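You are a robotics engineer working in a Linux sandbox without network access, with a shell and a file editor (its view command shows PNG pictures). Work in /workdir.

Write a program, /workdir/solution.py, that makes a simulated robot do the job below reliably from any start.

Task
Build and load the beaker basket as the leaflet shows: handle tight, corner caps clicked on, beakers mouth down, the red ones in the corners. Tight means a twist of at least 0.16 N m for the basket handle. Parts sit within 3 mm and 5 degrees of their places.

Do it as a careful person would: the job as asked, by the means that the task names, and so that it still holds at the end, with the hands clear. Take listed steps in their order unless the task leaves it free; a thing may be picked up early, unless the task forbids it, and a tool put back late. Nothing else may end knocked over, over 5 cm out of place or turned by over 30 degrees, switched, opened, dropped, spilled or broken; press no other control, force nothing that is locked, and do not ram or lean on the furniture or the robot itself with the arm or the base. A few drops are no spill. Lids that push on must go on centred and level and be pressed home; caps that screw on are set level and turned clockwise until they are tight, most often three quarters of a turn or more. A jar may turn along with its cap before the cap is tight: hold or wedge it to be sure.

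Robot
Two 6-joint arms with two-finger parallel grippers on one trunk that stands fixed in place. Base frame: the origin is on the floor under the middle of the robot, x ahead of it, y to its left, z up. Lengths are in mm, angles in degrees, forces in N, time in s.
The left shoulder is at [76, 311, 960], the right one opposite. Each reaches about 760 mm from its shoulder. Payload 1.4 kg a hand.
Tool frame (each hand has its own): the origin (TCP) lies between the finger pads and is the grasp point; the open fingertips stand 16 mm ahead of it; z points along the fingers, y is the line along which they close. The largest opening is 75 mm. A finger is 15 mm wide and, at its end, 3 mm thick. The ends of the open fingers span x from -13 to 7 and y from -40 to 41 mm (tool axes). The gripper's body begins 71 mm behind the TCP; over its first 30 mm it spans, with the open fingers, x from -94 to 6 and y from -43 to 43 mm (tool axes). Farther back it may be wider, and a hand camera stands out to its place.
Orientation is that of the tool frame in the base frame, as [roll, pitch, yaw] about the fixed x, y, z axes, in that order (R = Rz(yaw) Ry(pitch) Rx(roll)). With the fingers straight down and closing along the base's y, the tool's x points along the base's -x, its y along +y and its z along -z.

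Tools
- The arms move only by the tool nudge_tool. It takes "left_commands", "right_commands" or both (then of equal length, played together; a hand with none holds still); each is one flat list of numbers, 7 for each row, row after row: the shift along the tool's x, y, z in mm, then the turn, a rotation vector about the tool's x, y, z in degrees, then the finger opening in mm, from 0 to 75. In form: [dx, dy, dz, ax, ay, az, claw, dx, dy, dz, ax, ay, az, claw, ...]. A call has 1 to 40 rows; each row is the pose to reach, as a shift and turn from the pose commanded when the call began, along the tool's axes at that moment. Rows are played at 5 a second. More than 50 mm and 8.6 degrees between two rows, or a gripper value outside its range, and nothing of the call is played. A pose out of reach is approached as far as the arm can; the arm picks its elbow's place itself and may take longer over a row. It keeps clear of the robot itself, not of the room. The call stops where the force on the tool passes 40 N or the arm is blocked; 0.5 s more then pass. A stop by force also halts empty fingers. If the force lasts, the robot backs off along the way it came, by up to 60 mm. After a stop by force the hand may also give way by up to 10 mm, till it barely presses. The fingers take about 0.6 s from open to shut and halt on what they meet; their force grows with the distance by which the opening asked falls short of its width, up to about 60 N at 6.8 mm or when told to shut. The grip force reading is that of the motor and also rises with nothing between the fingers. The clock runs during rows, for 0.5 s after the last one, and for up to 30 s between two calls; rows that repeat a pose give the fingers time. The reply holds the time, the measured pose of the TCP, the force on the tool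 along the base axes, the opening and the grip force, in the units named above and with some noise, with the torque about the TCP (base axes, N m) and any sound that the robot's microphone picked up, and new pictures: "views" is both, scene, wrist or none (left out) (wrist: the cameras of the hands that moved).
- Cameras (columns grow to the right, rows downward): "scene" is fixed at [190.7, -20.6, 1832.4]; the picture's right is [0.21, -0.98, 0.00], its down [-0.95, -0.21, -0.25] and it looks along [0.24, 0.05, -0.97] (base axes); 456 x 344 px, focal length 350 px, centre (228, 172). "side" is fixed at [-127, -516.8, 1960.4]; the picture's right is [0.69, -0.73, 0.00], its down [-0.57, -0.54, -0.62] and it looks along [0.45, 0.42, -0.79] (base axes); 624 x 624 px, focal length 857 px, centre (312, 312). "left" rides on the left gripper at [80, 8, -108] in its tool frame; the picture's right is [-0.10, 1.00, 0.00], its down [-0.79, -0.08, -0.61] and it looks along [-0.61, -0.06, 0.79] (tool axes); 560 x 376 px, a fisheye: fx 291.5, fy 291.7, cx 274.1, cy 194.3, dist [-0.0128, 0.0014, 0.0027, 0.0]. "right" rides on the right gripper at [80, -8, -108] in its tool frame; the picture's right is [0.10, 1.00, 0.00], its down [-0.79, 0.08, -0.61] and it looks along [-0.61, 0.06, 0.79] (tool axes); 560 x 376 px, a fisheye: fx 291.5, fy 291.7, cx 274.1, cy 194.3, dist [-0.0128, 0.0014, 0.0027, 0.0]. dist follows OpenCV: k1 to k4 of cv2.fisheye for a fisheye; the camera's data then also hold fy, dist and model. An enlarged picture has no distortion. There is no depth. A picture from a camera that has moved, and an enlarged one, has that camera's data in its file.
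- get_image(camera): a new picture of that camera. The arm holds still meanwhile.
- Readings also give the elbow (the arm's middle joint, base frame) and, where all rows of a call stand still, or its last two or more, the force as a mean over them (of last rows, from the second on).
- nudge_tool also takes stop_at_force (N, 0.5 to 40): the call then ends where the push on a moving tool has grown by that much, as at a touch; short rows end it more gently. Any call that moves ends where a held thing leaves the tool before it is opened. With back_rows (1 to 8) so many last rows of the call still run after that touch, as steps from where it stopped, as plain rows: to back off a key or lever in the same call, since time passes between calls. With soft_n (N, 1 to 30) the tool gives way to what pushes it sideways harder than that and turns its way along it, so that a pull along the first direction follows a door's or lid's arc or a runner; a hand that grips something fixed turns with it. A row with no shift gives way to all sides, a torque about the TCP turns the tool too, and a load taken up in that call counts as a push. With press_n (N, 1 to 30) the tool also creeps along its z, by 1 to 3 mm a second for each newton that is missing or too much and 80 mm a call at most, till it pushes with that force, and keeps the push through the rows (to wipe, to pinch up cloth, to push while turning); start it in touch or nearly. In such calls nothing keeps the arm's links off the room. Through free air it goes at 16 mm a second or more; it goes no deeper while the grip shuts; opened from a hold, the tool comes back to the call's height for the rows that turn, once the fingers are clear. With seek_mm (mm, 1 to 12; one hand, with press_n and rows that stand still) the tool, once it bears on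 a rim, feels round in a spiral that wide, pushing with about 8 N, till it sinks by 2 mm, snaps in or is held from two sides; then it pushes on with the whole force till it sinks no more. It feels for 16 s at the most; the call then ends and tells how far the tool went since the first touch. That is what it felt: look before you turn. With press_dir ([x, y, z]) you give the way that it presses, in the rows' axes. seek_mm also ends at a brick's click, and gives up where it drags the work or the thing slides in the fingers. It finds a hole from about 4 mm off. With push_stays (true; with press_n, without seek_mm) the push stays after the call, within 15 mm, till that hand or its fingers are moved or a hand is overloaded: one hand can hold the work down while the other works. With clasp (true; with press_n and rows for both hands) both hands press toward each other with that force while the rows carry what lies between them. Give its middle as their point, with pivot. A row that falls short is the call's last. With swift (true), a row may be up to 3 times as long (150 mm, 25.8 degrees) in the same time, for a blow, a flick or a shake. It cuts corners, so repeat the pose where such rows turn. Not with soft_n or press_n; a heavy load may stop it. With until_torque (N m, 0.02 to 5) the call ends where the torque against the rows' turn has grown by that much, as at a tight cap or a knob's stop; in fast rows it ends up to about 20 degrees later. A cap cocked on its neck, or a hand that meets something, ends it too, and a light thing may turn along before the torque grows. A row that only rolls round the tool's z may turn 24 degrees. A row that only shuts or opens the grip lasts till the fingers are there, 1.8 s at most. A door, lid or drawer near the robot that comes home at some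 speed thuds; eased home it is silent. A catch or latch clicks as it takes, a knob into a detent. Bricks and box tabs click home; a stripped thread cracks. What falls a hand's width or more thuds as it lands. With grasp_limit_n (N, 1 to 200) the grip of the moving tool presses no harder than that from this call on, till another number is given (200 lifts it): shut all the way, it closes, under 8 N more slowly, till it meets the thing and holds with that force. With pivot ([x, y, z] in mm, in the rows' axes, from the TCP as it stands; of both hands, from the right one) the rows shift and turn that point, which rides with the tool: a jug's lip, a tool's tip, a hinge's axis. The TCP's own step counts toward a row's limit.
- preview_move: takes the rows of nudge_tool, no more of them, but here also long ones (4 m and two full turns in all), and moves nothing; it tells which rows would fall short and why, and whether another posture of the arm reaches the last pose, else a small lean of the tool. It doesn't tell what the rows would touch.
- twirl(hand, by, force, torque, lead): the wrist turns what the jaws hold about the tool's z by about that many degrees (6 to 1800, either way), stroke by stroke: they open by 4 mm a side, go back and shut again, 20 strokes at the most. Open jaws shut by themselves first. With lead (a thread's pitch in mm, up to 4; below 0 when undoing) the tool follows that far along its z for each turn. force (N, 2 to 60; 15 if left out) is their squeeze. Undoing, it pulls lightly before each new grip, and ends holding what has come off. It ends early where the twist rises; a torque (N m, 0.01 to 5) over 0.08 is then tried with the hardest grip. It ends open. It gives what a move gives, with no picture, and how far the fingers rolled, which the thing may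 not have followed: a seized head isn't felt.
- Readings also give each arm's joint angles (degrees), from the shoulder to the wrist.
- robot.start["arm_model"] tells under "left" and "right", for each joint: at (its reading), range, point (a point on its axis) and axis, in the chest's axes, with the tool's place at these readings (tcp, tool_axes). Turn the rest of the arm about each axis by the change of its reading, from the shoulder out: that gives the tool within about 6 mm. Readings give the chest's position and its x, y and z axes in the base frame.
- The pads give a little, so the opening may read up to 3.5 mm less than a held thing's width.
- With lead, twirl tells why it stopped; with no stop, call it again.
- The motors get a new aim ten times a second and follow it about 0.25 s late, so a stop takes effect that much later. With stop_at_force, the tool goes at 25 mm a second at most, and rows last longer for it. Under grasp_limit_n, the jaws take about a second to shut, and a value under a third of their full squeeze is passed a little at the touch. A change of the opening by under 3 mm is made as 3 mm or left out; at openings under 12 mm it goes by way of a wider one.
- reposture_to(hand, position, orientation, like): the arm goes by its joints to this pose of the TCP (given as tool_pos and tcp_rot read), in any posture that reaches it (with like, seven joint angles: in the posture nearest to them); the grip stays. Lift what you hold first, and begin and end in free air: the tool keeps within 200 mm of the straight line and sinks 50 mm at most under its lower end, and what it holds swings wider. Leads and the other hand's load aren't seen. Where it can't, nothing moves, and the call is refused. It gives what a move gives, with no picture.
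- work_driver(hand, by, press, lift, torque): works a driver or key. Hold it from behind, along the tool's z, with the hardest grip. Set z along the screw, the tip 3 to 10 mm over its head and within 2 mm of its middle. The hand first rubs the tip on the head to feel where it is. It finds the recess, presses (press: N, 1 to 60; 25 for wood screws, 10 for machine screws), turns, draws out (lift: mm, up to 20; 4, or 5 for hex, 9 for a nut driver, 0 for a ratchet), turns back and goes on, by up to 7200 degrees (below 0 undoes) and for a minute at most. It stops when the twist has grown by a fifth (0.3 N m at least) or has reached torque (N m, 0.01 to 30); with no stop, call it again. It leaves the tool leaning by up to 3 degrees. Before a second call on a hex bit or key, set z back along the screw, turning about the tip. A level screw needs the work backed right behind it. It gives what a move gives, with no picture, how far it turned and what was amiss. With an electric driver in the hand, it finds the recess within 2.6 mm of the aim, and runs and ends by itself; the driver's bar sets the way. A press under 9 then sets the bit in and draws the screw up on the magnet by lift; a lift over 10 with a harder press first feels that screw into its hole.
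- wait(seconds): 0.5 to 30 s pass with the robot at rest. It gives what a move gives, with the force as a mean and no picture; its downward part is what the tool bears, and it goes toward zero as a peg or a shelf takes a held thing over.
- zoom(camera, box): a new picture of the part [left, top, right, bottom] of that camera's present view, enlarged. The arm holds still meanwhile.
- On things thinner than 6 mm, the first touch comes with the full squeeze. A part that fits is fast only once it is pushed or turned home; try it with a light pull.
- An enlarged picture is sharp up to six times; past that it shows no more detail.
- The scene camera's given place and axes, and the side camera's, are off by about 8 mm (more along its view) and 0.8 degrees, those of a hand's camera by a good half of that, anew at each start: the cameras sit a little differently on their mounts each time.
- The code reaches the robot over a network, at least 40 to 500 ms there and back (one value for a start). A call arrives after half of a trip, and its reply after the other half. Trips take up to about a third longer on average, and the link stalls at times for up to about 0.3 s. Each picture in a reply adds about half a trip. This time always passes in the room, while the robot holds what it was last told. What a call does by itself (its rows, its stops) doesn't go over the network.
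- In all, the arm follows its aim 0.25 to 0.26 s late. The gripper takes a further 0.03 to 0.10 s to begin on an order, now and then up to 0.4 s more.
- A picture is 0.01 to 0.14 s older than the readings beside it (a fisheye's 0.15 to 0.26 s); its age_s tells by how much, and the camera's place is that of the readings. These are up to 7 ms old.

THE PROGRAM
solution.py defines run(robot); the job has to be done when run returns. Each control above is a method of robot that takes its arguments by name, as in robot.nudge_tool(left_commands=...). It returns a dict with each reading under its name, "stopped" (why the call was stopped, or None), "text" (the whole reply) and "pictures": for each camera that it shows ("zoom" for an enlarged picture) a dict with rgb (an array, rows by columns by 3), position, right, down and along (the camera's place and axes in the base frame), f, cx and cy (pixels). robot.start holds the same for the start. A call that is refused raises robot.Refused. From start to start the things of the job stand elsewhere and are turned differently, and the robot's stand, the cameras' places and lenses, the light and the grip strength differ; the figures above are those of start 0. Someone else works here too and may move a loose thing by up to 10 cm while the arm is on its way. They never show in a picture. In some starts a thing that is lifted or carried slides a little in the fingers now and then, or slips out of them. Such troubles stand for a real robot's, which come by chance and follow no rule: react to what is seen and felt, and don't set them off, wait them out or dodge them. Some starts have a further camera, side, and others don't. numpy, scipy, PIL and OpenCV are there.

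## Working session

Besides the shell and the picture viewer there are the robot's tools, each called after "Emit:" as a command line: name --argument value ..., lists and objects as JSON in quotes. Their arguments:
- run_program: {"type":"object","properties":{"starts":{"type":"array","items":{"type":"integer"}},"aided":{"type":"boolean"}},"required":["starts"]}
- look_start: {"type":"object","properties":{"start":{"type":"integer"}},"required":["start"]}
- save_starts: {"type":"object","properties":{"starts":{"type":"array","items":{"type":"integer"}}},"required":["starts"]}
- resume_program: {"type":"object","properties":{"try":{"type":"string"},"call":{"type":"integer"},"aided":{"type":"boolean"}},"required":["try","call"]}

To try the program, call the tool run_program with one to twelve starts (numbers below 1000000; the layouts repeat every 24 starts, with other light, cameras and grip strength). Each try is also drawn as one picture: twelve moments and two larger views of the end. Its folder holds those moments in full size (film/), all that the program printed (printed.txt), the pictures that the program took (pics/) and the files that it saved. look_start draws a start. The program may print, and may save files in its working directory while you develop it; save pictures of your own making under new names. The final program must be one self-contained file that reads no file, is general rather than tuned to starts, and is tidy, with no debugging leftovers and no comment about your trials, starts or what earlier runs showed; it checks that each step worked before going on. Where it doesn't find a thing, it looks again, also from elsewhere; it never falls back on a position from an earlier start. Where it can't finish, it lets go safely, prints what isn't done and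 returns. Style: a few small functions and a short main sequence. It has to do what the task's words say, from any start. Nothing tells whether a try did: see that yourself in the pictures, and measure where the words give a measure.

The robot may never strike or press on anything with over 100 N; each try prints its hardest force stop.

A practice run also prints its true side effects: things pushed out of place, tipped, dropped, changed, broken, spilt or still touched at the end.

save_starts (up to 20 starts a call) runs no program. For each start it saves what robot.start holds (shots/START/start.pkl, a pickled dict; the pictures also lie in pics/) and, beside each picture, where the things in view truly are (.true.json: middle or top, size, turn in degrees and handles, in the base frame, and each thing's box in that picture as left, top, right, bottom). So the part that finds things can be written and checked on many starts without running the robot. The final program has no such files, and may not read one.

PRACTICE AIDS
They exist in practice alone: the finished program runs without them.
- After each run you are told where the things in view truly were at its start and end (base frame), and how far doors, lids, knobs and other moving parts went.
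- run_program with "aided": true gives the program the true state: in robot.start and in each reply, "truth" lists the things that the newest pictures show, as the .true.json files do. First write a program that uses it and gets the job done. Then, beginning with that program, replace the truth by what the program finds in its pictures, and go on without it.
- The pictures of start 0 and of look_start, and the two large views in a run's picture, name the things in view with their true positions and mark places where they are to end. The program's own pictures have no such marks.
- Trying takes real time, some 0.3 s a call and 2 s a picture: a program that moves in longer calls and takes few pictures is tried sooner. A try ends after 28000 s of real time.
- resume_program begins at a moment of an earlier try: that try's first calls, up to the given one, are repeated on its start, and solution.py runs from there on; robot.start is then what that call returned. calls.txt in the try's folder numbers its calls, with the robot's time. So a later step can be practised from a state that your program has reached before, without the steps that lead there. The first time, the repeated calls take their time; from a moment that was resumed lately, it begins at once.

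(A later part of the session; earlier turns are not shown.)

```bash
cd /workdir; cat src/g_plan.py src/h_cell.py
```

```text
# ---------------------------------------------------------------- choosing a grip

LIFT, KNOB = 62, 95
WIDTHS = {'yellow': 4, 'teal': 4, 'red': 40, 'blue': 40, 'green': 20, 'black': 31}


def grips(kind):
    """Tool poses in a thing's frame, closing along its y, and what each costs. The handle's socket is a last resort."""
    if kind in ('yellow', 'teal'):
        ways = [((x, 0, z), aim(0, range(-20, 61, 5)), abs(x) / 25 + (z - 42) / 3) for x in (0, -15, 15, -48, 48) for z in (42, 46)]
    elif kind == 'black':
        ways = [((0, 0, KNOB), aim(0, range(-95, 96, 5)), 0)]
        ways += [((0, 0, 8), turn(0, skew) @ aim(0, np.r_[-140:-85:5, 90:145:5]), 20 + abs(skew) / 15) for skew in (0, -15, 15)]
    else:
        ways = [((0, 0, 12.5 if kind == 'green' else 58), aim(0, range(-70, 71, 5)), 0)]
    return (np.concatenate([pose(R, point - R @ PAD) for point, R, _ in ways]),
            np.concatenate([np.full(len(R), cost) for _, R, cost in ways]))


def stances(thing):
    """The poses that the thing may be taken to have, by its symmetry; a leaning divider rights itself in the grip."""
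    T, up = thing.pose, thing.pose[:3, 2]
    if thing.round and abs(up[2]) > .8:
        R = turn(2, np.arange(0, 360, 10)) @ turn(0, 0 if up[2] > 0 else 180)
        return pose(R, thing.centre - R @ Z * thing.height / 2)
    if thing.round:
        side = unit(np.cross(Z, up))
        return pose(np.c_[np.cross(side, up), side, up], T[:3, 3]) @ pose(turn(2, np.add.outer([0, 180], [0, -8, 8, -18, 18]).ravel()))
    roll = np.degrees(np.arcsin(T[2, 1]))
    R = turn(0, -roll * (np.array([0, .4, .8]) if abs(roll) > 12 else np.ones(1)))
    return (T @ pose(R, 43 * (Z - R @ Z)) @ pose(turn(2, [[0], [180]]))).reshape(-1, 4, 4)


def rising(T):
    """The way out for a thing in this pose."""
    return np.where(T[..., 2:3, 2] > .8, T[..., :3, 2], Z)


class Approach:
    """How one arm best takes or leaves a thing, for each of its grips: cost, the thing's stance and the opening."""

    def __init__(self, arm, thing, others, leaving, allowed):
        self.arm, self.thing = arm, thing
        grip, self.stances = grips(thing.kind)[0], stances(thing)
        T, up = self.stances[:, None] @ grip, rising(self.stances)[:, None]
        q, high = arm.solve(T), arm.solve(shifted(T, LIFT * up))
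        margin = np.minimum(reachable(q), reachable(high))
        tilt = np.degrees(np.arccos(-T[..., 2, 2].clip(-1, 1)))
        cost = (tilt / 40) ** 2 + 4 / np.maximum(margin + 2, 2) + (q[..., 5] / 110) ** 2 + ((q[..., 4] - 90) / 70) ** 2
        cost += (np.maximum(72 - q[..., 2], 0) / (14 if leaving else 22)) ** 2
        cost += thing.round * (T[..., 2, 1] / .15) ** 2
        able = (margin > 1) & (tilt < 72) & (q[..., 0] > -35) & (q[..., 0] < 75) & allowed
        able &= cost <= np.sort(np.where(able, cost, 99), 0)[min(11, len(cost) - 1)]
        room, opening = np.full(cost.shape, -9.), np.zeros(cost.shape)
        for gap in (5,) if leaving else (10, 6.5, 4, 2.5):
            wide = WIDTHS[thing.kind] + 2 * gap
            todo = able & (room < gap)
            if todo.any():
                free = np.min([arm.clearance(q[todo] + (high - q)[todo] * up, wide, others, table=False) for up in (0, .2, .5)], 0)
                if not leaving:
                    free = np.minimum(free, 1.3 * arm.clearance(q[todo], wide, [thing], table=False))
                free[arm.clearance(q[todo], wide, []) < 1.5] = -9
                opening[todo] = np.where(free > room[todo], wide, opening[todo])
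                room[todo] = np.maximum(free, room[todo])
        cost = np.where(room > -1.5, cost + 12 / np.maximum(room + 1, 1) + 10 * np.maximum(.5 - room, 0), np.inf)
        self.stance = cost.argmin(0)
        best = self.stance, np.arange(len(grip))
        self.cost, self.opening, self.room = cost[best], opening[best], room[best]


class Move:
    """One arm's best way of taking a thing from where it is to a place."""

    def __init__(self, take, leave):
        self.arm, self.thing, self.place = take.arm, take.thing, leave.thing
        poses, cost = grips(self.thing.kind)
        total = cost + take.cost + leave.cost
        k = total.argmin()
        self.cost, self.grip, self.opening = total[k], poses[k], take.opening[k]
        self.start, self.turn = take.stances[take.stance[k]], inv(self.place.pose) @ leave.stances[leave.stance[k]]
        self.rooms = take.room[k], leave.room[k]

    @property
    def end(self):
        return self.place.pose @ self.turn

    def reverse(self):
        """Makes the place that the thing came from its goal."""
        self.place, self.turn = Thing(self.thing.kind, self.start), np.eye(4)


def best_move(takes, leaves):
    return min((Move(take, leave) for take in takes for leave in leaves if take.arm is leave.arm), key=lambda move: move.cost)


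# ---------------------------------------------------------------- the work cell

def around(centre, half, height=0):
    return np.array([(a * half, b * half, z) for a, b in CORNERS + SIDES for z in (0, height)]) + centre


class Cell:
    """The two arms, the fixed cameras and what is known of the things on the table."""

    def __init__(self, robot):
        self.robot, self.rng = robot, np.random.default_rng(0)
        self.arms = [Arm(robot, 'right'), Arm(robot, 'left')]
        self.cameras, self.loose, self.built, self.tight = {}, [], [], False
        self.basket, self.places = Thing('basket'), leaflet_places()

    def things(self, but=None):
        return [thing for thing in [self.basket, LEAFLET] + self.built + self.loose if thing is not but]

    def part_at(self, place):
        return next((thing for thing in self.built if norm(thing.centre - place.centre) < 15), None)

    def undone(self):
        """The places that still need work, in their order."""
        return [place for place in self.places if not self.part_at(place) or place.kind == 'black' and not self.tight]

    def within_basket(self, thing):
        return np.abs(apply(inv(self.basket.pose), thing.centre)[:2]).max() < POST + 5

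    def park(self, but=None):
        for arm in self.arms:
            if arm is not but and np.abs(arm.q - PARK).max() > 5:
                arm.travel(PARK, self.things())

    def fixed_view(self, camera, points, to_basket=None):
        whole = View(self.robot.start['pictures'][camera])
        to_basket = self.cameras[camera] if to_basket is None else to_basket
        whole.pose = to_basket @ whole.told
        view = zoom(self.robot, camera, whole.px(points))
        view.pose = to_basket @ view.told
        view.screens = [body for arm in self.arms for body in arm.bodies()]
        return view

    def register_cameras(self):
        """Finds the basket from each fixed camera; the first that sees it gives the arms their first guess."""
        for camera in [name for name in ('scene', 'side') if name in self.robot.start['pictures']]:
            for guess, half in [((480, 0), 250)] + [((x, y), 160) for x in (480, 380, 600) for y in (0, -170, 170)]:
                view = self.fixed_view(camera, around(0, half), pose(p=-np.r_[guess, TABLE_GUESS]))
                view.screens = []
                if find_basket(view, 1, half + 50):
                    view = self.fixed_view(camera, around(0, 115, RIM), view.pose @ inv(view.told))
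                    view.screens = []
                    match_basket(view, (3, 2, 1.5, 1), [20, 20, 20, 1, 1, 1])
                    self.cameras[camera] = view.pose @ inv(view.told)
                    break
        if not self.cameras:
            raise Trouble('the basket was not found')
        to_basket = next(iter(self.cameras.values()))
        for arm in self.arms:
            R = turn(2, rotvec(to_basket[:3, :3])[2])
            arm.base = pose(R, R @ (arm.foot - inv(to_basket)[:3, 3]))

    def vantages(self, arm, target, low, high, tilts=(0, 45), count=600):
        """Postures, well over the things, from which the hand's camera has the target in view."""
        draw = self.rng.uniform
        R = aim(draw(-100, 100, count), draw(*tilts, count), draw(-20, 20, count))
        ray = unit(np.c_[draw(-.3, .3, count), draw(-.45, -.1, count), np.ones(count)])
        ray = (R @ arm.mount[:3, :3] @ ray[..., None])[..., 0]
        eye = target + ray * (draw(low, high, count) / np.minimum(ray[:, 2], -.01))[:, None]
        T = pose(R, eye - R @ arm.mount[:3, 3])
        q = arm.solve(T)
        q = q[(reachable(q) > 3) & (ray[:, 2] < -.55) & (T[:, 2, 3] > 150) & (T[:, 0, 3] < 70) & (q[:, 1] > 5)
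              & (q[:, 0] > -30) & (q[:, 0] < 60) & (np.abs(q[:, 4] - 90) < 50)]
        return q[arm.clearance(q, 75, self.things()) > 20] if len(q) else q

    def calibrate(self, arm):
        """Shows the basket to the hand's camera in postures that differ as much as they can."""
        self.park(but=arm)
        choice = self.vantages(arm, np.zeros(3), 190, 290, count=3000)
        tour = [np.median(choice, 0)]
        for _ in range(12):
            tour.append(choice[np.min([norm((choice - q) / choice.std(0)) for q in tour], 0).argmax()])
        first, spare = tour[1:8], tour[8:]
        for q in [choice[norm(choice - tour[0]).argmin()]] + sorted(first, key=lambda q: q[5]) + spare:
            arm.travel(q, self.things())
            view = arm.picture(around(0, 105 if arm.sightings else 125, RIM))
            found = find_basket(view, 6)
            if found:
                arm.learn(view, found[0])
            if len(arm.sightings) >= 8:
                return
        raise Trouble(f'the {arm.side} hand could not get its bearings')

    def overview(self, arm, target, half=170):
        """A wide picture of a part of the table from a hand's camera."""
        self.park(but=arm)
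        choice = self.vantages(arm, np.r_[target, 0], 290, 380, tilts=(-25, 5))
        if not len(choice):
            return []
        arm.travel(choice[norm((choice - choice.mean(0)) / (choice.std(0) + 1)).argmin()], self.things())
        return [self.hand_view(arm, around(np.r_[target, 0], half, 60))]

    def table_views(self):
        return [self.fixed_view(camera, around((15, y, 0), 215, 70)) for camera in self.cameras for y in (-150, 160)]

    def missing(self, kind):
        return COUNTS[kind] - sum(thing.kind == kind for thing in self.loose + self.built)

    def seek(self, views, fallen):
        for kind in COUNTS:
            while self.missing(kind) > 0 and (thing := search(kind, views, self.things(), fallen)):
                self.loose.append(thing)
        for thing in self.loose:
            refit(thing, views, self.things(thing), (4, 3), resting_spread(thing, 10))

    def survey(self):
        """Finds all loose things anew, looking from more places while some are missing."""
        views = []
        self.follow_basket()
        for targets in ([(30, -210), (30, 210)], [(-130, -60), (130, 60)], [(130, -130), (-100, 230), (0, -1)]):
            for target in targets:
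                views += self.overview(self.arms[int(target[1] > 0)], target)
            self.park()
            self.loose, seen = [], views + self.table_views()
            for fallen in (False, True):
                self.seek(seen, fallen)
                if not any(self.missing(kind) for kind in COUNTS):
                    return

    def inspect(self):
        """Looks at the beakers in the basket; those that don't sit well count as loose again."""
        self.park()
        views = self.follow_basket()
        views = self.overview(self.arms[0], self.basket.pose[:2, 3], 125) + views
        for place in self.places:
            thing = self.part_at(place)
            if thing and place.kind in ('red', 'blue'):
                share, length = refit(thing, views, self.things(thing), (5, 3, 2, 1.5), resting_spread(thing, 3))
                if length > 20 and (share < .3 or not sits(thing, place)):
                    self.built.remove(thing)
                    self.loose.append(thing)

    def follow_basket(self):
        """Moves the basket, with all that is in it, to where the fixed cameras have it; gives their views."""
        was = self.basket.pose
        views = [self.fixed_view(camera, around(was[:3, 3], 118, 85)) for camera in self.cameras]
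        outside = self.loose + [arm.held[1] for arm in self.arms if arm.held]

        def trial(T, views):
            return locate_basket(views, T, outside + [Thing(thing.kind, T @ inv(was) @ thing.pose) for thing in self.built])

        T, share = trial(was, views)
        for doubt, reach in ((.65, 18), (.4, 108)):
            if share < doubt:
                wide = [self.fixed_view(camera, around(was[:3, 3], 220, 85)) for camera in self.cameras] if reach > 50 else views
                found = max((trial(guess, wide) for guess in basket_guesses(wide, was, reach)), key=lambda found: found[1])
                if found[1] > max(share + .1, .5):
                    T, share = found
        push = T @ inv(was)
        if share > .4 and norm(apply(push, self.basket.points()) - self.basket.points()).max() > .8:
            for thing in [self.basket] + self.built + self.places:
                thing.pose = push @ thing.pose
        return views

    def hand_view(self, arm, points):
        """A picture from the hand's camera, set right by as much of the basket as it shows."""
        view = arm.picture(points)
        guess, others = view.pose, self.built + self.loose + ([arm.held[1]] if arm.held else [])
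        known, agree = match_basket(view, (4, 2.5, 1.5), [1.5, 1.5, 1.5, .25, .25, .25], self.basket, others)
        if agree.sum() > 60 and agree.mean() > .45:
            arm.learn(view, known)
        else:
            view.pose = guess
        view.screens = [hand_shape(arm.width, arm.tool)]
        return view

    def close_views(self, arm, thing):
        points = thing.centre + (thing.points() - thing.centre) * (1 + 25 / thing.radius)
        views = self.follow_basket()
        if not self.within_basket(thing):
            views = [self.fixed_view(camera, points) for camera in self.cameras]
        return [self.hand_view(arm, np.vstack([points, around(thing.centre * (1, 1, 0), 45)]))] + views

    def approaches(self, thing, moved, leaving=False, partners=None, more=()):
        """Each arm's approach to a thing, with the grips that also serve at the other end of the move."""
        others = [*self.things(moved), *more] + [RACK] * thing.round
        allowed = [np.isfinite(partner.cost) for partner in partners] if partners else [True, True]
        return [Approach(arm, thing, others, leaving, some) for arm, some in zip(self.arms, allowed)]

    def free_spots(self, thing, count):
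        """The thing at rest in places on the table that have room around them."""
        others, ways, spots = self.things(thing) + [RACK], next(resting_poses(thing.kind, False)), []
        for _ in range(100 * count):
            spot = Thing(thing.kind, shifted(self.rng.permutation(ways)[0], np.r_[self.rng.uniform(*TABLE), 0]))
            skin = apply(spot.pose, spot.skin())
            if (np.clip(skin[:, :2], *TABLE) == skin[:, :2]).all():
                spots.append((min(other.distance(skin).min() for other in others), spot))
        spots = sorted(spots, key=lambda spot: -min(spot[0], 28))[:count]
        return [spot for room, spot in spots if room > 10]

    def relays(self, thing, place):
        """Moves of a thing to spots on the table, each with what it costs to get on to the place that way."""
        takes, leaves = self.approaches(thing, thing), self.approaches(place, thing, True)
        for spot in self.free_spots(thing, 50 if thing.kind == 'black' else 10):
            move = best_move(takes, self.approaches(spot, thing, True, takes))
            if np.isfinite(move.cost):
                onward = best_move(self.approaches(spot, thing, False, leaves), leaves).cost
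                move.cost = 4 + .5 * move.cost + min(onward, 60 + spot.centre[0] / 10)
                yield move

    def early_moves(self):
        """Moves that fetch a cap from behind the basket before the dividers and the handle bar the way."""
        for cap in self.loose:
            if cap.kind == 'green' and cap.centre[0] > POST:
                now, later = [min(take.cost.min() for take in self.approaches(cap, cap, more=more)) for more in ([], self.places[:5])]
                if later > max(now + 2, 6):
                    return list(self.relays(cap, self.places[5]))
        return []

    def plan(self, place):
        """The best way to bring a loose thing to a place, or else a move that makes the work easier."""
        things = [thing for thing in self.loose if thing.kind == place.kind]
        things = [thing for thing in things if self.within_basket(thing)] or things
        if not things:
            raise Trouble(f'no {NAMES[place.kind]} was found')
        moves = self.early_moves()
        if not moves:
            takes = [take for thing in things for take in self.approaches(thing, thing)]
            moves = [best_move(takes, self.approaches(place, things[0] if len(things) == 1 else None, True))]
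            if moves[0].cost > EASY and place.round:
                moves += self.relays(min(takes, key=lambda take: take.cost.min()).thing, place)
        move = min(moves, key=lambda move: move.cost)
        if not np.isfinite(move.cost):
            raise Trouble(f'no way to bring a {NAMES[place.kind]} to its place')
        return move


def sits(thing, place):
    """Whether a part is in its place, as far as the pictures can tell; they show heights less well."""
    slack = 2.2 if place.kind in ('red', 'blue') else 4
    return norm((thing.centre - place.centre) * (1, 1, .4)) < slack and thing.pose[2, 2] > np.cos(np.radians(4))


def leaflet_places():
    """Where the parts belong, in the leaflet's order; of a kind the far ones come first."""
    places = [Thing('yellow', pose(p=(0, side * SLOT, FLOOR))) for side in (1, -1)]
    places += [Thing('teal', pose(turn(2, 90), (side * SLOT, 0, FLOOR))) for side in (1, -1)]
    places += [Thing('black', pose(p=BOSS * Z))] + [Thing('green', pose(p=(a * POST, b * POST, RIM))) for a, b in CORNERS]
    cells = sorted(CORNERS + SIDES, key=lambda cell: (-cell[0], cell[1]))
    return places + [Thing('red' if a and b else 'blue', pose(p=(a * CELL, b * CELL, FLOOR))) for a, b in cells]


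TABLE_GUESS, TABLE, EASY = 745, ((-175, -280), (90, 290)), 12
COUNTS = {'red': 4, 'blue': 4, 'yellow': 2, 'teal': 2, 'green': 4, 'black': 1}
NAMES = {'red': 'red beaker', 'blue': 'blue beaker', 'yellow': 'yellow divider', 'teal': 'teal divider',
         'green': 'corner cap', 'black': 'handle'}
```

```bash
cd /workdir; cat src/i_skills.py src/j_main.py; cat dev/dbg.py; cat dev/x1.py; cat dev/mk.sh
```

```text
# ---------------------------------------------------------------- taking and placing

CLEAR = 125
SQUEEZE = {'yellow': 40, 'teal': 40, 'red': 18, 'blue': 18, 'green': 50, 'black': 45}


def nearest(poses, T):
    return poses[np.argmin([norm(rotvec(one[:3, :3] @ T[:3, :3].T)) for one in poses])]


def take(cell, move):
    """Looks at the thing from close by and grips it."""
    arm, thing = move.arm, move.thing
    cell.park(but=arm)
    arm.claw = move.opening
    up = rising(move.start)
    arm.travel(arm.solve(shifted(move.start @ move.grip, 45 * up)), cell.things())
    before = thing.centre
    share, _ = refit(thing, cell.close_views(arm, thing), cell.things(thing), (7, 4, 2, 2), resting_spread(thing, 4))
    if share < .4 or norm(thing.centre - before) > 8:
        raise Trouble(f'the {NAMES[thing.kind]} is not where it was')
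    move.start = nearest(stances(thing), move.start)
    grip = move.start @ move.grip
    point = apply(grip, PAD)
    arm.align(shifted(grip, 24 * up), point + 24 * up, 1.2)
    arm.line(grip, .5)
    arm.align(grip, point, 1.5)
    arm.grip(0, SQUEEZE[thing.kind])
    if not .7 * WIDTHS[thing.kind] - 1 < arm.width < WIDTHS[thing.kind] + 4:
        raise Trouble(f'the grip on the {NAMES[thing.kind]} failed')
    arm.held = centred(inv(arm.tool) @ move.start, thing), thing
    cell.loose.remove(thing)


def centred(in_hand, thing):
    """The pose in the hand once the fingers have squared the thing up between them."""
    centre = apply(in_hand, Z * thing.height / 2)
    if thing.round:
        R = rot(-np.degrees(np.arcsin(in_hand[1, 2])) * unit(np.cross(in_hand[:3, 2], Y)))
    else:
        R = rot(np.degrees(np.cross(in_hand[:3, 1], Y)) * np.sign(in_hand[1, 1]))
    T = pose(R, PAD - R @ PAD) @ in_hand
    return shifted(T, -Y * apply(T, Z * thing.height / 2)[1])


def measure_held(cell, arm):
    """Finds the held thing in the pictures; it counts as having slid only where that fits them clearly better."""
    in_hand, thing = arm.held
    thing.pose = arm.tool @ in_hand
    views = cell.close_views(arm, thing)
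    axes, trials = np.kron(np.eye(2), arm.tool[:3, :3]), []
    still = [1.5, 1, 1.5, .3, .6, .3] if thing.round else [2.5, 1.5, 2.5, 1, 4, 1]
    for spread, reaches, doubt in ((still, (4, 2.5, 2, 1.5), 0), ([8, 1.5, 8, 3, 12, 3], (14, 8, 4, 2, 1.5), .15 if thing.round else .04)):
        thing.pose = arm.tool @ in_hand
        share = refit(thing, views, cell.things(), reaches, axes @ np.diag(1 / np.square(spread)) @ axes.T)[0]
        trials.append((share - doubt, thing.pose))
    share, thing.pose = max(trials, key=lambda trial: trial[0])
    if share < .25:
        raise Trouble(f'the {NAMES[thing.kind]} is not seen in the hand')
    arm.held = inv(arm.tool) @ thing.pose, thing


def holding(move, rise=0., turn_by=np.eye(4)):
    """The tool pose that puts the held thing so high over its place; a round thing keeps its turn."""
    (in_hand, thing), end = move.arm.held, move.end
    if thing.round and abs(end[2, 2]) > .9:
        D = (move.arm.tool @ in_hand)[:3, :3].T @ end[:3, :3]
        end = end @ pose(turn(2, np.degrees(np.arctan2(D[0, 1] - D[1, 0], D[0, 0] + D[1, 1]))))
    return shifted(end @ turn_by, rise * Z) @ inv(in_hand)


def height(move):
    """How far the held thing's foot is over its place."""
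    return (move.arm.tool @ move.arm.held[0] - move.end)[2, 3]


def hover(cell, move, rise, within, turn_by=np.eye(4)):
    """Holds the thing so high over its place, by the pictures."""
    arm = move.arm
    for _ in range(3):
        aimed = shifted(move.end @ turn_by, rise * Z)[:3, 3]
        arm.align(holding(move, rise, turn_by), aimed, within, 0 if move.thing.round else 1.5, min(rise - .5, 3))
        measure_held(cell, arm)
        if norm((arm.tool @ arm.held[0] - move.end @ turn_by)[:2, 3]) < within + .6:
            return


def circling(force, turns=2):
    """Side forces that go round and grow."""
    return np.vstack([np.tile(ring(8), (turns, 1)) * np.linspace(.3, 1, 8 * turns)[:, None] * force, np.zeros((2, 3))])


def carry(cell, move, rise):
    arm = move.arm
    arm.travel(arm.solve(shifted(move.end, rise * Z) @ inv(arm.held[0])), cell.things())
    measure_held(cell, arm)


def release(cell, arm):
    """Opens the fingers, draws back and looks where the thing has come to rest."""
    in_hand, thing = arm.held
    thing.pose = arm.tool @ in_hand
    arm.held = None
    cell.loose.append(thing)
    arm.grip(arm.width + 11.5)
    arm.line(shifted(arm.tool, 45 * Z), .6)
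    if refit(thing, cell.close_views(arm, thing), cell.things(thing), (6, 3, 2, 1.5), resting_spread(thing, 4))[0] < .4:
        raise Trouble(f'the {NAMES[thing.kind]} is not where it was let go')


def set_divider(cell, move):
    """Dips one end into its slot, slides it up to the wall, levels the divider and presses it down."""
    arm, depth = move.arm, RIM - FLOOR
    carry(cell, move, depth + 24)
    first = max((1, -1), key=lambda side: arm.solve(holding(move, depth, pose(turn(1, 6 * side))))[2])
    for side in (first, first, -first, first, -first):
        dipped = pose(turn(1, 6 * side), (-1.5 * side, 0, 0))
        hover(cell, move, depth + 16, .8, dipped)
        against = pose(p=(5 * side, 0, 0))
        arm.line([holding(move, depth, dipped), holding(move, depth, against @ dipped), holding(move, depth - 14, against)], .25)
        measure_held(cell, arm)
        if move.thing.points()[::2, 2].max() < RIM - 3:
            arm.line(holding(move, 0), .4)
            arm.push(-8 * Z, PAD)
            measure_held(cell, arm)
            if height(move) < 4:
                return
        arm.line(holding(move, depth + 16), .4)
    raise Trouble('the divider does not go into its slots')


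def set_beaker(cell, move):
    """Lowers the beaker into its cell and centres it just over the floor."""
    carry(cell, move, LIFT + 4)
    hover(cell, move, LIFT, 1.5)
    move.arm.line(holding(move, 5), .5)
    hover(cell, move, 2.5, .7)


def press_home(arm):
    """Presses harder and harder till a snap is heard."""
    for force in (15, 22, 28, 33):
        if 'snap' not in arm.sounds:
            with suppress(Trouble):
                arm.push(-force * Z, PAD)
    return 'snap' in arm.sounds


def set_cap(cell, move):
    """Wiggles the cap onto its peg and presses it home; it tries nearer and farther too, where pictures tell least."""
    arm = move.arm
    carry(cell, move, 30)
    arm.sounds = ''
    for farther in (0, -2.5, 2.5, 0):
        beside = pose(p=farther * X)
        hover(cell, move, PEG - RIM + 5, .6, beside)
        arm.line(holding(move, 4, beside), .3)
        arm.push(-2 * Z, PAD, circling(1.5))
        measure_held(cell, arm)
        if (height(move) < 7 or 'snap' in arm.sounds) and press_home(arm):
            return
        arm.line(holding(move, PEG - RIM + 8), .4)
    raise Trouble('the cap does not click on')


def set_handle(cell, move):
    arm = move.arm
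    carry(cell, move, LIFT + 4)
    hover(cell, move, LIFT - 4, 1.5)
    for _ in range(5):
        hover(cell, move, STUD - BOSS + 6, .8)
        arm.line(holding(move, 2), .3)
        if height(move) > 7:
            arm.push(-2 * Z, arm.held[0][:3, 3], circling(1))
        measure_held(cell, arm)
        if height(move) < 7:
            return
        arm.line(holding(move, STUD - BOSS + 8), .4)
    raise Trouble('the handle does not go onto its stud')


def set_down(cell, move):
    carry(cell, move, LIFT)
    move.arm.line(holding(move, 8), .5)
    move.arm.line(holding(move, -1), .3)


# ---------------------------------------------------------------- screwing the handle on

ON_KNOB, TIGHT = np.array([-2, 0, 5.]), .25


def on_knob(handle, yaw, tilt):
    R = aim(yaw, tilt)
    return pose(R, apply(handle.pose, KNOB * Z) - R @ ON_KNOB)


def best_stroke(cell, handle):
    """The arm, tilt and yaws that give a long clockwise turn of the knob with the hand nearly upright."""
    strokes, yaws = [], np.arange(126, -127, -7)
    for arm in cell.arms:
        for tilt in range(5, 56, 5):
            q = arm.solve(on_knob(handle, yaws, tilt))
            good = (reachable(q) > 8) & (q[:, 2] > 58) & (arm.clearance(q, 55, cell.things(handle)) > 10)
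            for part in np.split(yaws, np.flatnonzero(np.diff(good)) + 1):
                if good[yaws == part[0]]:
                    spare = max(len(part) - 20, 0) // 2
                    strokes.append((min(len(part), 20) - tilt / 5, arm, tilt, part[spare:len(part) - spare]))
    if not strokes:
        raise Trouble('the handle is out of reach')
    return max(strokes, key=lambda stroke: stroke[0])[1:]


def stroke(arm, handle, tilt, yaws, twists):
    """Turns the knob step by step, bearing down so that the basket stays put; tells whether it has come tight."""
    yaw = yaws[0]
    while yaw > yaws[-1]:
        free = np.median(twists)
        yaw = max(yaw - (3 if max(twists[-3:]) > free + TIGHT / 3 else 12), yaws[-1])
        T = on_knob(handle, yaw, tilt)
        q = arm.solve(shifted(T, np.clip((apply(arm.tool, ON_KNOB) - apply(T, ON_KNOB))[2], -4, 4) * Z))
        arm.send([q + arm.drag(q - arm.q) + arm.lead(q, -9 * Z)] * 2)
        twists.append(arm.reply[arm.side + '_ft_torque'][2])
        if twists[-1] > free + TIGHT and twists[-2] > free + TIGHT / 2:
            return True
    return False


def tighten(cell, handle):
    """Turns the knob clockwise, stroke by stroke, till the twist has risen well over what counts as tight."""
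    arm, tilt, yaws = best_stroke(cell, handle)
    cell.park(but=arm)
    arm.claw, twists = 55, [.05] * 4
    arm.travel(arm.solve(shifted(on_knob(handle, yaws[0], tilt), 40 * Z)), cell.things())
    for _ in range(2500 // np.ptp(yaws)):
        if refit(handle, cell.close_views(arm, handle), cell.things(handle), (5, 3, 2), [3, 3, 2, 3, 3, 1])[0] < .3:
            cell.built.remove(handle)
            raise Trouble('the handle has left its stud')
        arm.align(on_knob(handle, yaws[0], tilt), apply(handle.pose, KNOB * Z), 1.)
        arm.grip(0, SQUEEZE['black'])
        cell.tight = stroke(arm, handle, tilt, yaws, twists)
        arm.send([arm.q])
        arm.grip(55)
        if cell.tight:
            return arm.rise(CLEAR + 30)
        arm.line(on_knob(handle, yaws[::-1], tilt))
    raise Trouble('the handle does not come tight')


# ---------------------------------------------------------------- the job

SETTERS = {'yellow': set_divider, 'teal': set_divider, 'black': set_handle, 'green': set_cap, 'red': set_beaker, 'blue': set_beaker}


def fill(cell, place):
    """Brings a part to its place, or to a spot on the table from which that is easier."""
    move = cell.plan(place)
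    arm, thing = move.arm, move.thing
    take(cell, move)
    for attempt in range(4):
        if attempt == 3:
            move.reverse()
        try:
            if attempt:
                arm.rise(CLEAR)
            else:
                arm.line(shifted(arm.tool, LIFT * rising(move.start)), .6)
            (SETTERS[place.kind] if move.place is place else set_down)(cell, move)
            break
        except Trouble as trouble:
            if not arm.holds() or attempt == 3:
                raise
            print('Trying again:', trouble)
    release(cell, arm)
    if move.place is place and sits(thing, place):
        cell.loose.remove(thing)
        cell.built.append(thing)


def let_go(cell):
    """Sets down whatever is still held, opens the hands and takes them clear."""
    for arm in cell.arms:
        if arm.holds():
            with suppress(Trouble):
                arm.line(shifted(arm.tool, (8 - arm.tool[2, 3]) * Z), .3, stop_at_force=8)
        arm.held = None
        with suppress(Trouble):
            if arm.claw == 0:
                arm.grip(min(arm.width + 12, 75))
            arm.rise(CLEAR)
    cell.park()


def build(cell):
    """Works through the leaflet; after a setback it clears its hands and looks over the table anew."""
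    tries, lost = Counter(), True
    while cell.undone():
        place = cell.undone()[0]
        tries[place] += 1
        if tries[place] > 10:
            raise Trouble(f'a {NAMES[place.kind]} could not be put in place')
        try:
            if lost:
                let_go(cell)
                cell.survey()
                lost = False
            if cell.part_at(place):
                tighten(cell, cell.part_at(place))
            else:
                fill(cell, place)
            if not cell.undone():
                cell.inspect()
        except Trouble as trouble:
            print('Setback:', trouble)
            lost = True


def run(robot):
    cell = Cell(robot)
    try:
        cell.register_cameras()
        for arm in cell.arms:
            cell.calibrate(arm)
        build(cell)
    except (Trouble, robot.Refused) as trouble:
        print('Giving up:', trouble)
    with suppress(Trouble, robot.Refused):
        let_go(cell)
    left = [NAMES[place.kind] for place in cell.undone()]
    print('Not done: ' + ', '.join(left) if left else 'The basket is built and loaded.')

# ================================================================ development hooks
import pickle, time, traceback
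np.set_printoptions(precision=2, suppress=True, linewidth=220)
OUT = open('out.txt', 'w'); LOG = []; VIEWS = []; STATE = {}
real_print = print; T00 = time.time()
def P(*a): real_print('%6.1f' % STATE.get('t', 0), *a, file=OUT, flush=True)
def keep(view, tag):
    d = dict(tag=tag, pose=view.pose, told=view.told, f=view.f, middle=view.middle, t=STATE.get('t', 0), png=cv2.imencode('.png', view.rgb)[1], screens=[(s.kind, s.pose, s.pieces) for s in view.screens])
    with open('views.pkl', 'ab') as f: pickle.dump(d, f)
    STATE['nv'] = STATE.get('nv', -1) + 1; return STATE['nv']
def wrap(owner, name):
    def deco(f):
        old = getattr(owner, name) if owner else globals()[name]
        new = lambda *a, **k: f(old, *a, **k)
        setattr(owner, name, new) if owner else globals().__setitem__(name, new)
    return deco
@wrap(Arm, 'read')
def _(old, s, r):
    old(s, r); STATE['t'] = r.get('clock', 0)
    if r.get('stopped'): P('STOP', s.side, r['stopped'], r[s.side + '_ft_force'], r[s.side + '_ft_torque'], s.width)
    for line in r.get('text', '').splitlines():
        if not line.startswith(('left', 'right', 'clock', 'chest', 'stopped', 'heard')) and s.q is not None and r is not s.robot.start: P('TEXT', line[:200])
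    if STATE['t'] > STATE.get('limit', 2300) or STATE.get('prints', 0) > STATE.get('maxprints', 9): STATE['limit'] = STATE['maxprints'] = 1e9; raise SystemExit('dev limit')
    if 'heard' in r: P('KEY heard', repr(r['heard']))
@wrap(Arm, 'send')
def _(old, s, c, **k):
    q0 = s.q
    try: old(s, c, **k)
    finally: LOG.append(dict(what='send', side=s.side, t=STATE['t'], c=np.array(c), q0=q0, q=s.q, w=s.width, claw=s.claw, fr=s.friction.copy(), F=np.r_[s.reply[s.side + '_ft_force'], s.reply[s.side + '_ft_torque']]))
@wrap(Arm, 'learn')
def _(old, s, view, known):
    e = offset(view.pose, s.camera(s.q, s.slack, s.model), s.tool[:3, 3]); old(s, view, known)
    LOG.append(dict(what='learn', side=s.side, q=s.q, slack=s.slack, C=view.pose, known=known, base=s.base, mount=s.mount, model=s.model.copy())); P('learn', s.side, len(s.sightings), e)
job = run
def print(*a): STATE['prints'] = STATE.get('prints', 0) + 1; P('PRINT', *a); real_print('%.0f' % STATE.get('t', 0), *[str(x)[:70] for x in a])
@wrap(None, 'stroke')
def _(old, arm, h, tilt, yaws, twists):
    n = len(twists); m = len(LOG)
    try: return old(arm, h, tilt, yaws, twists)
    finally:
        P('  STROKE', (100 * np.array(twists[n:])).round().astype(int), 'Fz', np.array([e['F'][2] for e in LOG[m:]]).round().astype(int))
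        if 'truth' in arm.robot.start: P('  TRUE', [(t['centre'], t['yaw'], t['tilt']) for t in truth('handle') + truth('divider')[:1]])
@wrap(None, 'best_stroke')
def _(old, *a):
    r = old(*a); P('STROKES', r[0].side, r[1], r[2][[0, -1]]); return r
@wrap(None, 'locate_basket')
def _(old, *a):
    r = old(*a); STATE.setdefault('shares', []).append(r[1]); return r
@wrap(None, 'sits')
def _(old, thing, place):
    r = old(thing, place); P('  SITS' if r else '  OFF', thing.kind, thing.centre - place.centre, 'tilt %.1f' % np.degrees(np.arccos(min(1, thing.pose[2, 2])))); return r
def run(robot):
    STATE['robot'] = robot = Counted(robot)
    try: main(robot)
    except BaseException: P(traceback.format_exc()); real_print(traceback.format_exc()[-300:])
    finally:
        pickle.dump(LOG, open('log.pkl', 'wb')); P('cpu', time.process_time(), 'MB', __import__('resource').getrusage(0).ru_maxrss // 1024, 'wall', time.time() - T00)
def truth(kind=None):
    r = STATE['robot'].get_image(camera='scene'); t = r.get('truth') or []; t = t['things'] if isinstance(t, dict) else t
    return [x for x in t if kind is None or kind in x['name']]
@wrap(None, 'refit')
def _(old, thing, views, others, reaches, spread):
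    T = thing.pose; r = old(thing, views, others, reaches, spread)
    if not STATE.get('seeking'):
        if STATE.get('lastviews') is not views: STATE['lastviews'] = views; STATE['ids'] = [keep(v, 'close') for v in views]
        P('  refit', thing.kind, STATE['ids'], '%.2f %d' % r, 'at', thing.centre, 'moved', offset(thing.pose, T, thing.centre))
        LOG.append(dict(what='refit', t=STATE['t'], kind=thing.kind, ids=STATE['ids'], T0=T, T=thing.pose, others=[(o.kind, o.pose, o.pieces) for o in others], reaches=reaches, spread=spread, share=r[0]))
    return r
@wrap(Cell, 'seek')
def _(old, s, views, fallen):
    ids = [keep(v, 'survey') for v in views] if not fallen else ''
    STATE['seeking'] = 1; old(s, views, fallen); STATE['seeking'] = 0; P('seek', fallen, ids, [(t.kind[:3], *t.centre.round().astype(int).tolist()) for t in s.loose])
    LOG.append(dict(what='seek', ids=ids, built=[(o.kind, o.pose) for o in s.built], loose=[(o.kind, o.pose) for o in s.loose]))
@wrap(Cell, 'plan')
def _(old, s, place):
    m = old(s, place); P('PLAN', m.thing.kind, m.place.pose[:3, 3], 'RELAY' * (m.place is not place), m.arm.side, 'from', m.thing.centre, 'tilt %.0f cost %.1f' % (np.degrees(np.arctan2(m.grip[0, 2], -m.grip[2, 2])), m.cost), 'at', apply(m.grip, PAD), 'rooms', np.array(m.rooms), 'open', m.opening, 'q', m.arm.solve(m.start @ m.grip).round(), m.arm.solve(m.end @ m.grip).round()); return m
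@wrap(Arm, 'align')
def _(old, s, goal, point, *a):
    n = len(LOG); e0 = offset(goal, s.tool, apply(s.tool @ inv(goal), point)); old(s, goal, point, *a)
    P('  align', len(LOG) - n, 'calls', e0[:3], '->', offset(goal, s.tool, apply(s.tool @ inv(goal), point)))
def where(s): return (s.tool @ s.held[0])[:3, 3] if s.held else apply(s.tool, PAD)
@wrap(Arm, 'line')
def _(old, s, goal, *a, **k):
    old(s, goal, *a, **k); P('  line', where(s), 'err', offset(s.tool, np.reshape(goal, (-1, 4, 4))[-1], where(s)))
@wrap(Arm, 'push')
def _(old, s, force, *a, **k):
    w = where(s); old(s, force, *a, **k); P('  push', force, w, '->', where(s), 'F', s.sounds)
@wrap(Arm, 'grip')
def _(old, s, *a, **k):
    old(s, *a, **k); P('  grip', a, s.width, s.reply[s.side + '_grip_force'])
class Counted:
    def __init__(s, r): s.r, s.start, s.Refused = r, r.start, r.Refused
    def __getattr__(s, name):
        def call(**k):
            STATE['calls'] = STATE.get('calls', 0) + 1; r = getattr(s.r, name)(**k); STATE['text'] = r.get('text'); return r
        return call
def tdump(t): return dict(t.__dict__)
def tload(d): t = Thing.__new__(Thing); t.__dict__.update(d); return t
LISTS = ('loose', 'built', 'places')
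def checkpoint(c, step=None):
    n = STATE['calls']; P('CHECKPOINT', n, step)
    pickle.dump(dict(start={k: v for k, v in c.robot.start.items()} if 'ck' not in STATE else STATE['ck'], arms=[{k: v for k, v in a.__dict__.items() if k not in ('robot', 'held', 'reply', 'lens')} | dict(reply={k: v for k, v in a.reply.items() if k != 'pictures'}, lens={k: v for k, v in a.lens.items() if k != 'rgb'}) for a in c.arms], held=[a.held and (a.held[0], tdump(a.held[1])) for a in c.arms], step=step,
        rest={k: v for k, v in c.__dict__.items() if k not in ('robot', 'arms', 'basket') + LISTS}, lists={k: list(map(tdump, getattr(c, k))) for k in LISTS}, basket=tdump(c.basket)), open(f'ck{n}.pkl', 'wb'))
    STATE.setdefault('ck', f'ck{n}.pkl')
def restore(robot, run, n):
    d = pickle.load(open(f'/workdir/runs/{run}/ck{n}.pkl', 'rb')); c = Cell.__new__(Cell); robot.start = d['start'] if isinstance(d['start'], dict) else pickle.load(open(f'/workdir/runs/{run}/' + d['start'], 'rb'))['start']; STATE['calls'] = n; STATE['step'] = d['step']
    c.robot, c.arms, c.basket = robot, [], tload(d['basket']); c.__dict__.update(d['rest']); c.__dict__.update({k: list(map(tload, v)) for k, v in d['lists'].items()})
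    for a, h in zip(d['arms'], d['held']):
        A = Arm.__new__(Arm); A.__dict__.update(a); A.robot = robot; A.held = h and (h[0], tload(h[1])); c.arms.append(A)
    return c
@wrap(Cell, 'follow_basket')
def _(old, s):
    T = s.basket.pose; STATE['shares'] = []; r = old(s); sh = STATE['shares']
    if s.basket.pose is not T or len(sh) > 1: P('  BASKET', offset(s.basket.pose, np.eye(4), np.zeros(3))[[0, 1, 5]], 'share %.2f %.2f' % (sh[0], max(sh)), len(sh))
    return r
@wrap(None, 'fill')
def _(old, c, place):
    checkpoint(c, c.places.index(place)); old(c, place)
@wrap(None, 'tighten')
def _(old, c, h):
    checkpoint(c, 'tighten'); old(c, h)
def true_near(c, thing):
    t = truth()
    if not t: return
    if 'B' not in STATE: STATE['B'] = np.r_[np.round((inv(c.arms[0].stand(c.arms[0].model))[:2, 3] + c.arms[0].foot[:2] - (45, 40)) / 50) * 50 + (45, 40), 742]
    x = min(t, key=lambda x: norm(x['centre'] - STATE['B'] - thing.centre)); P('  TRUE', x['name'], x['centre'] - STATE['B'], 'yaw', x['yaw'], 'tilt', x['tilt'])
@wrap(None, 'release')
def _(old, c, arm):
    thing = arm.held[1]
    try: old(c, arm)
    finally:
        if 'truth' in c.robot.start: true_near(c, thing)
def main(robot): job(robot)
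#!/bin/bash
cd /workdir; cat src/[a-z]_*.py > solution.py; if [ -n "$1" ]; then cat dev/dbg.py >> solution.py; for f in "$@"; do cat dev/$f.py >> solution.py; done; fi; python3 -m py_compile solution.py; wc -l solution.py
```

```bash
cd /workdir/runs; for s in 0 17 6 7 19 4; do echo "== $s"; grep -E "PRINT|STOP|cpu" 021_start$s/out.txt | cut -c1-200 | head -30; done
```

```text
== 0
 860.0 STOP right stopped in row 11 (right hand): the force on the tool passed its limit at 75 N (the readings are from after the stop); the commanded pose is now the measured one [-0.2, 0.9, 2.2] [0.
 863.5 PRINT Trying again: the cap does not click on
 918.6 STOP right stopped in row 7 (right hand): the force on the tool passed its limit at 40 N (the readings are from after the stop); the commanded pose is now the measured one [0.3, 0.8, 2.4] [0.02
 946.7 STOP right stopped in row 9 (right hand): the force on the tool passed its limit at 40 N (the readings are from after the stop); the commanded pose is now the measured one [-0.3, -0.2, -1.3] [-
 988.8 PRINT Trying again: the cap does not click on
1067.1 STOP right stopped in row 11 (right hand): the force on the tool passed its limit at 96 N (the readings are from after the stop); the commanded pose is now the measured one [-1.3, -0.3, 1.7] [0
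1130.4 PRINT Trying again: the cap does not click on
1144.1 PRINT Setback: the corner cap is not where it was let go
1253.7 PRINT Trying again: the cap does not click on
1310.3 PRINT Trying again: the cap does not click on
1364.0 PRINT Trying again: the cap does not click on
1461.7 PRINT Trying again: the cap does not click on
1521.9 PRINT Trying again: the cap does not click on
1588.7 PRINT Trying again: the cap does not click on
1590.7 cpu 80.407110171 MB 210 wall 3490.112798690796
== 17
 757.3 PRINT Trying again: the cap does not click on
1046.3 PRINT Trying again: the cap does not click on
1204.2 PRINT Trying again: the cap does not click on
1416.0 STOP left stopped in row 16 (left hand): the force on the tool passed its limit at 41 N (the readings are from after the stop); the commanded pose is now the measured one [-0.5, -0.5, 4.2] [-0.
1418.8 PRINT Trying again: the cap does not click on
1431.7 PRINT Setback: the corner cap is not where it was let go
1536.0 PRINT Trying again: the cap does not click on
1597.3 PRINT Trying again: the cap does not click on
1644.0 PRINT Trying again: the cap does not click on
1716.9 PRINT Trying again: the cap does not click on
1770.0 PRINT Trying again: the cap does not click on
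1772.0 cpu 102.649962555 MB 312 wall 4010.956306219101
== 6
1054.4 PRINT Trying again: the red beaker is not seen in the hand
1086.7 PRINT Trying again: the red beaker is not seen in the hand
1113.0 PRINT Trying again: the red beaker is not seen in the hand
1137.0 PRINT Setback: the red beaker is not where it was let go
1227.7 PRINT Trying again: the red beaker is not seen in the hand
1267.0 PRINT Trying again: the red beaker is not seen in the hand
1293.0 PRINT Trying again: the red beaker is not seen in the hand
1375.2 PRINT Trying again: the red beaker is not seen in the hand
1401.2 PRINT Trying again: the red beaker is not seen in the hand
1432.7 PRINT Trying again: the red beaker is not seen in the hand
1440.2 cpu 141.734023921 MB 275 wall 2705.442579984665
== 7
 484.8 PRINT Setback: the handle is not where it was let go
1386.4 PRINT Setback: the blue beaker is not where it was
1585.5 PRINT Setback: the blue beaker is not where it was
1619.1 PRINT Setback: no way to bring a blue beaker to its place
1645.2 PRINT Setback: no way to bring a blue beaker to its place
1672.9 PRINT Setback: no way to bring a blue beaker to its place
1700.2 PRINT Setback: no way to bring a blue beaker to its place
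1738.0 PRINT Setback: the blue beaker is not where it was
1773.2 PRINT Setback: no way to bring a blue beaker to its place
1801.7 PRINT Setback: no way to bring a blue beaker to its place
1812.7 cpu 117.132471213 MB 211 wall 3196.471868991852
== 19
1081.6 PRINT Trying again: the cap does not click on
1292.0 PRINT Setback: the blue beaker is not where it was
1337.5 PRINT Setback: the blue beaker is not where it was
1381.7 PRINT Setback: the blue beaker is not where it was
1429.3 PRINT Setback: the blue beaker is not where it was
1474.7 PRINT Setback: the blue beaker is not where it was
1955.6 PRINT The basket is built and loaded.
1955.6 cpu 114.935119838 MB 204 wall 3536.0820710659027
== 4
 856.1 PRINT Trying again: the cap does not click on
1064.0 STOP left stopped in row 9 (left hand): the held thing left the tool; the commanded pose is now the measured one [0.0, -0.2, -1.3] [0.01, 0.04, 0.02] 9.5
1065.0 PRINT Setback: stopped in row 9 (left hand): the held thing left the tool; the commanded pose is now the measured one
1460.8 PRINT The basket is built and loaded.
1460.8 cpu 94.804918791 MB 203 wall 2829.614441871643
```

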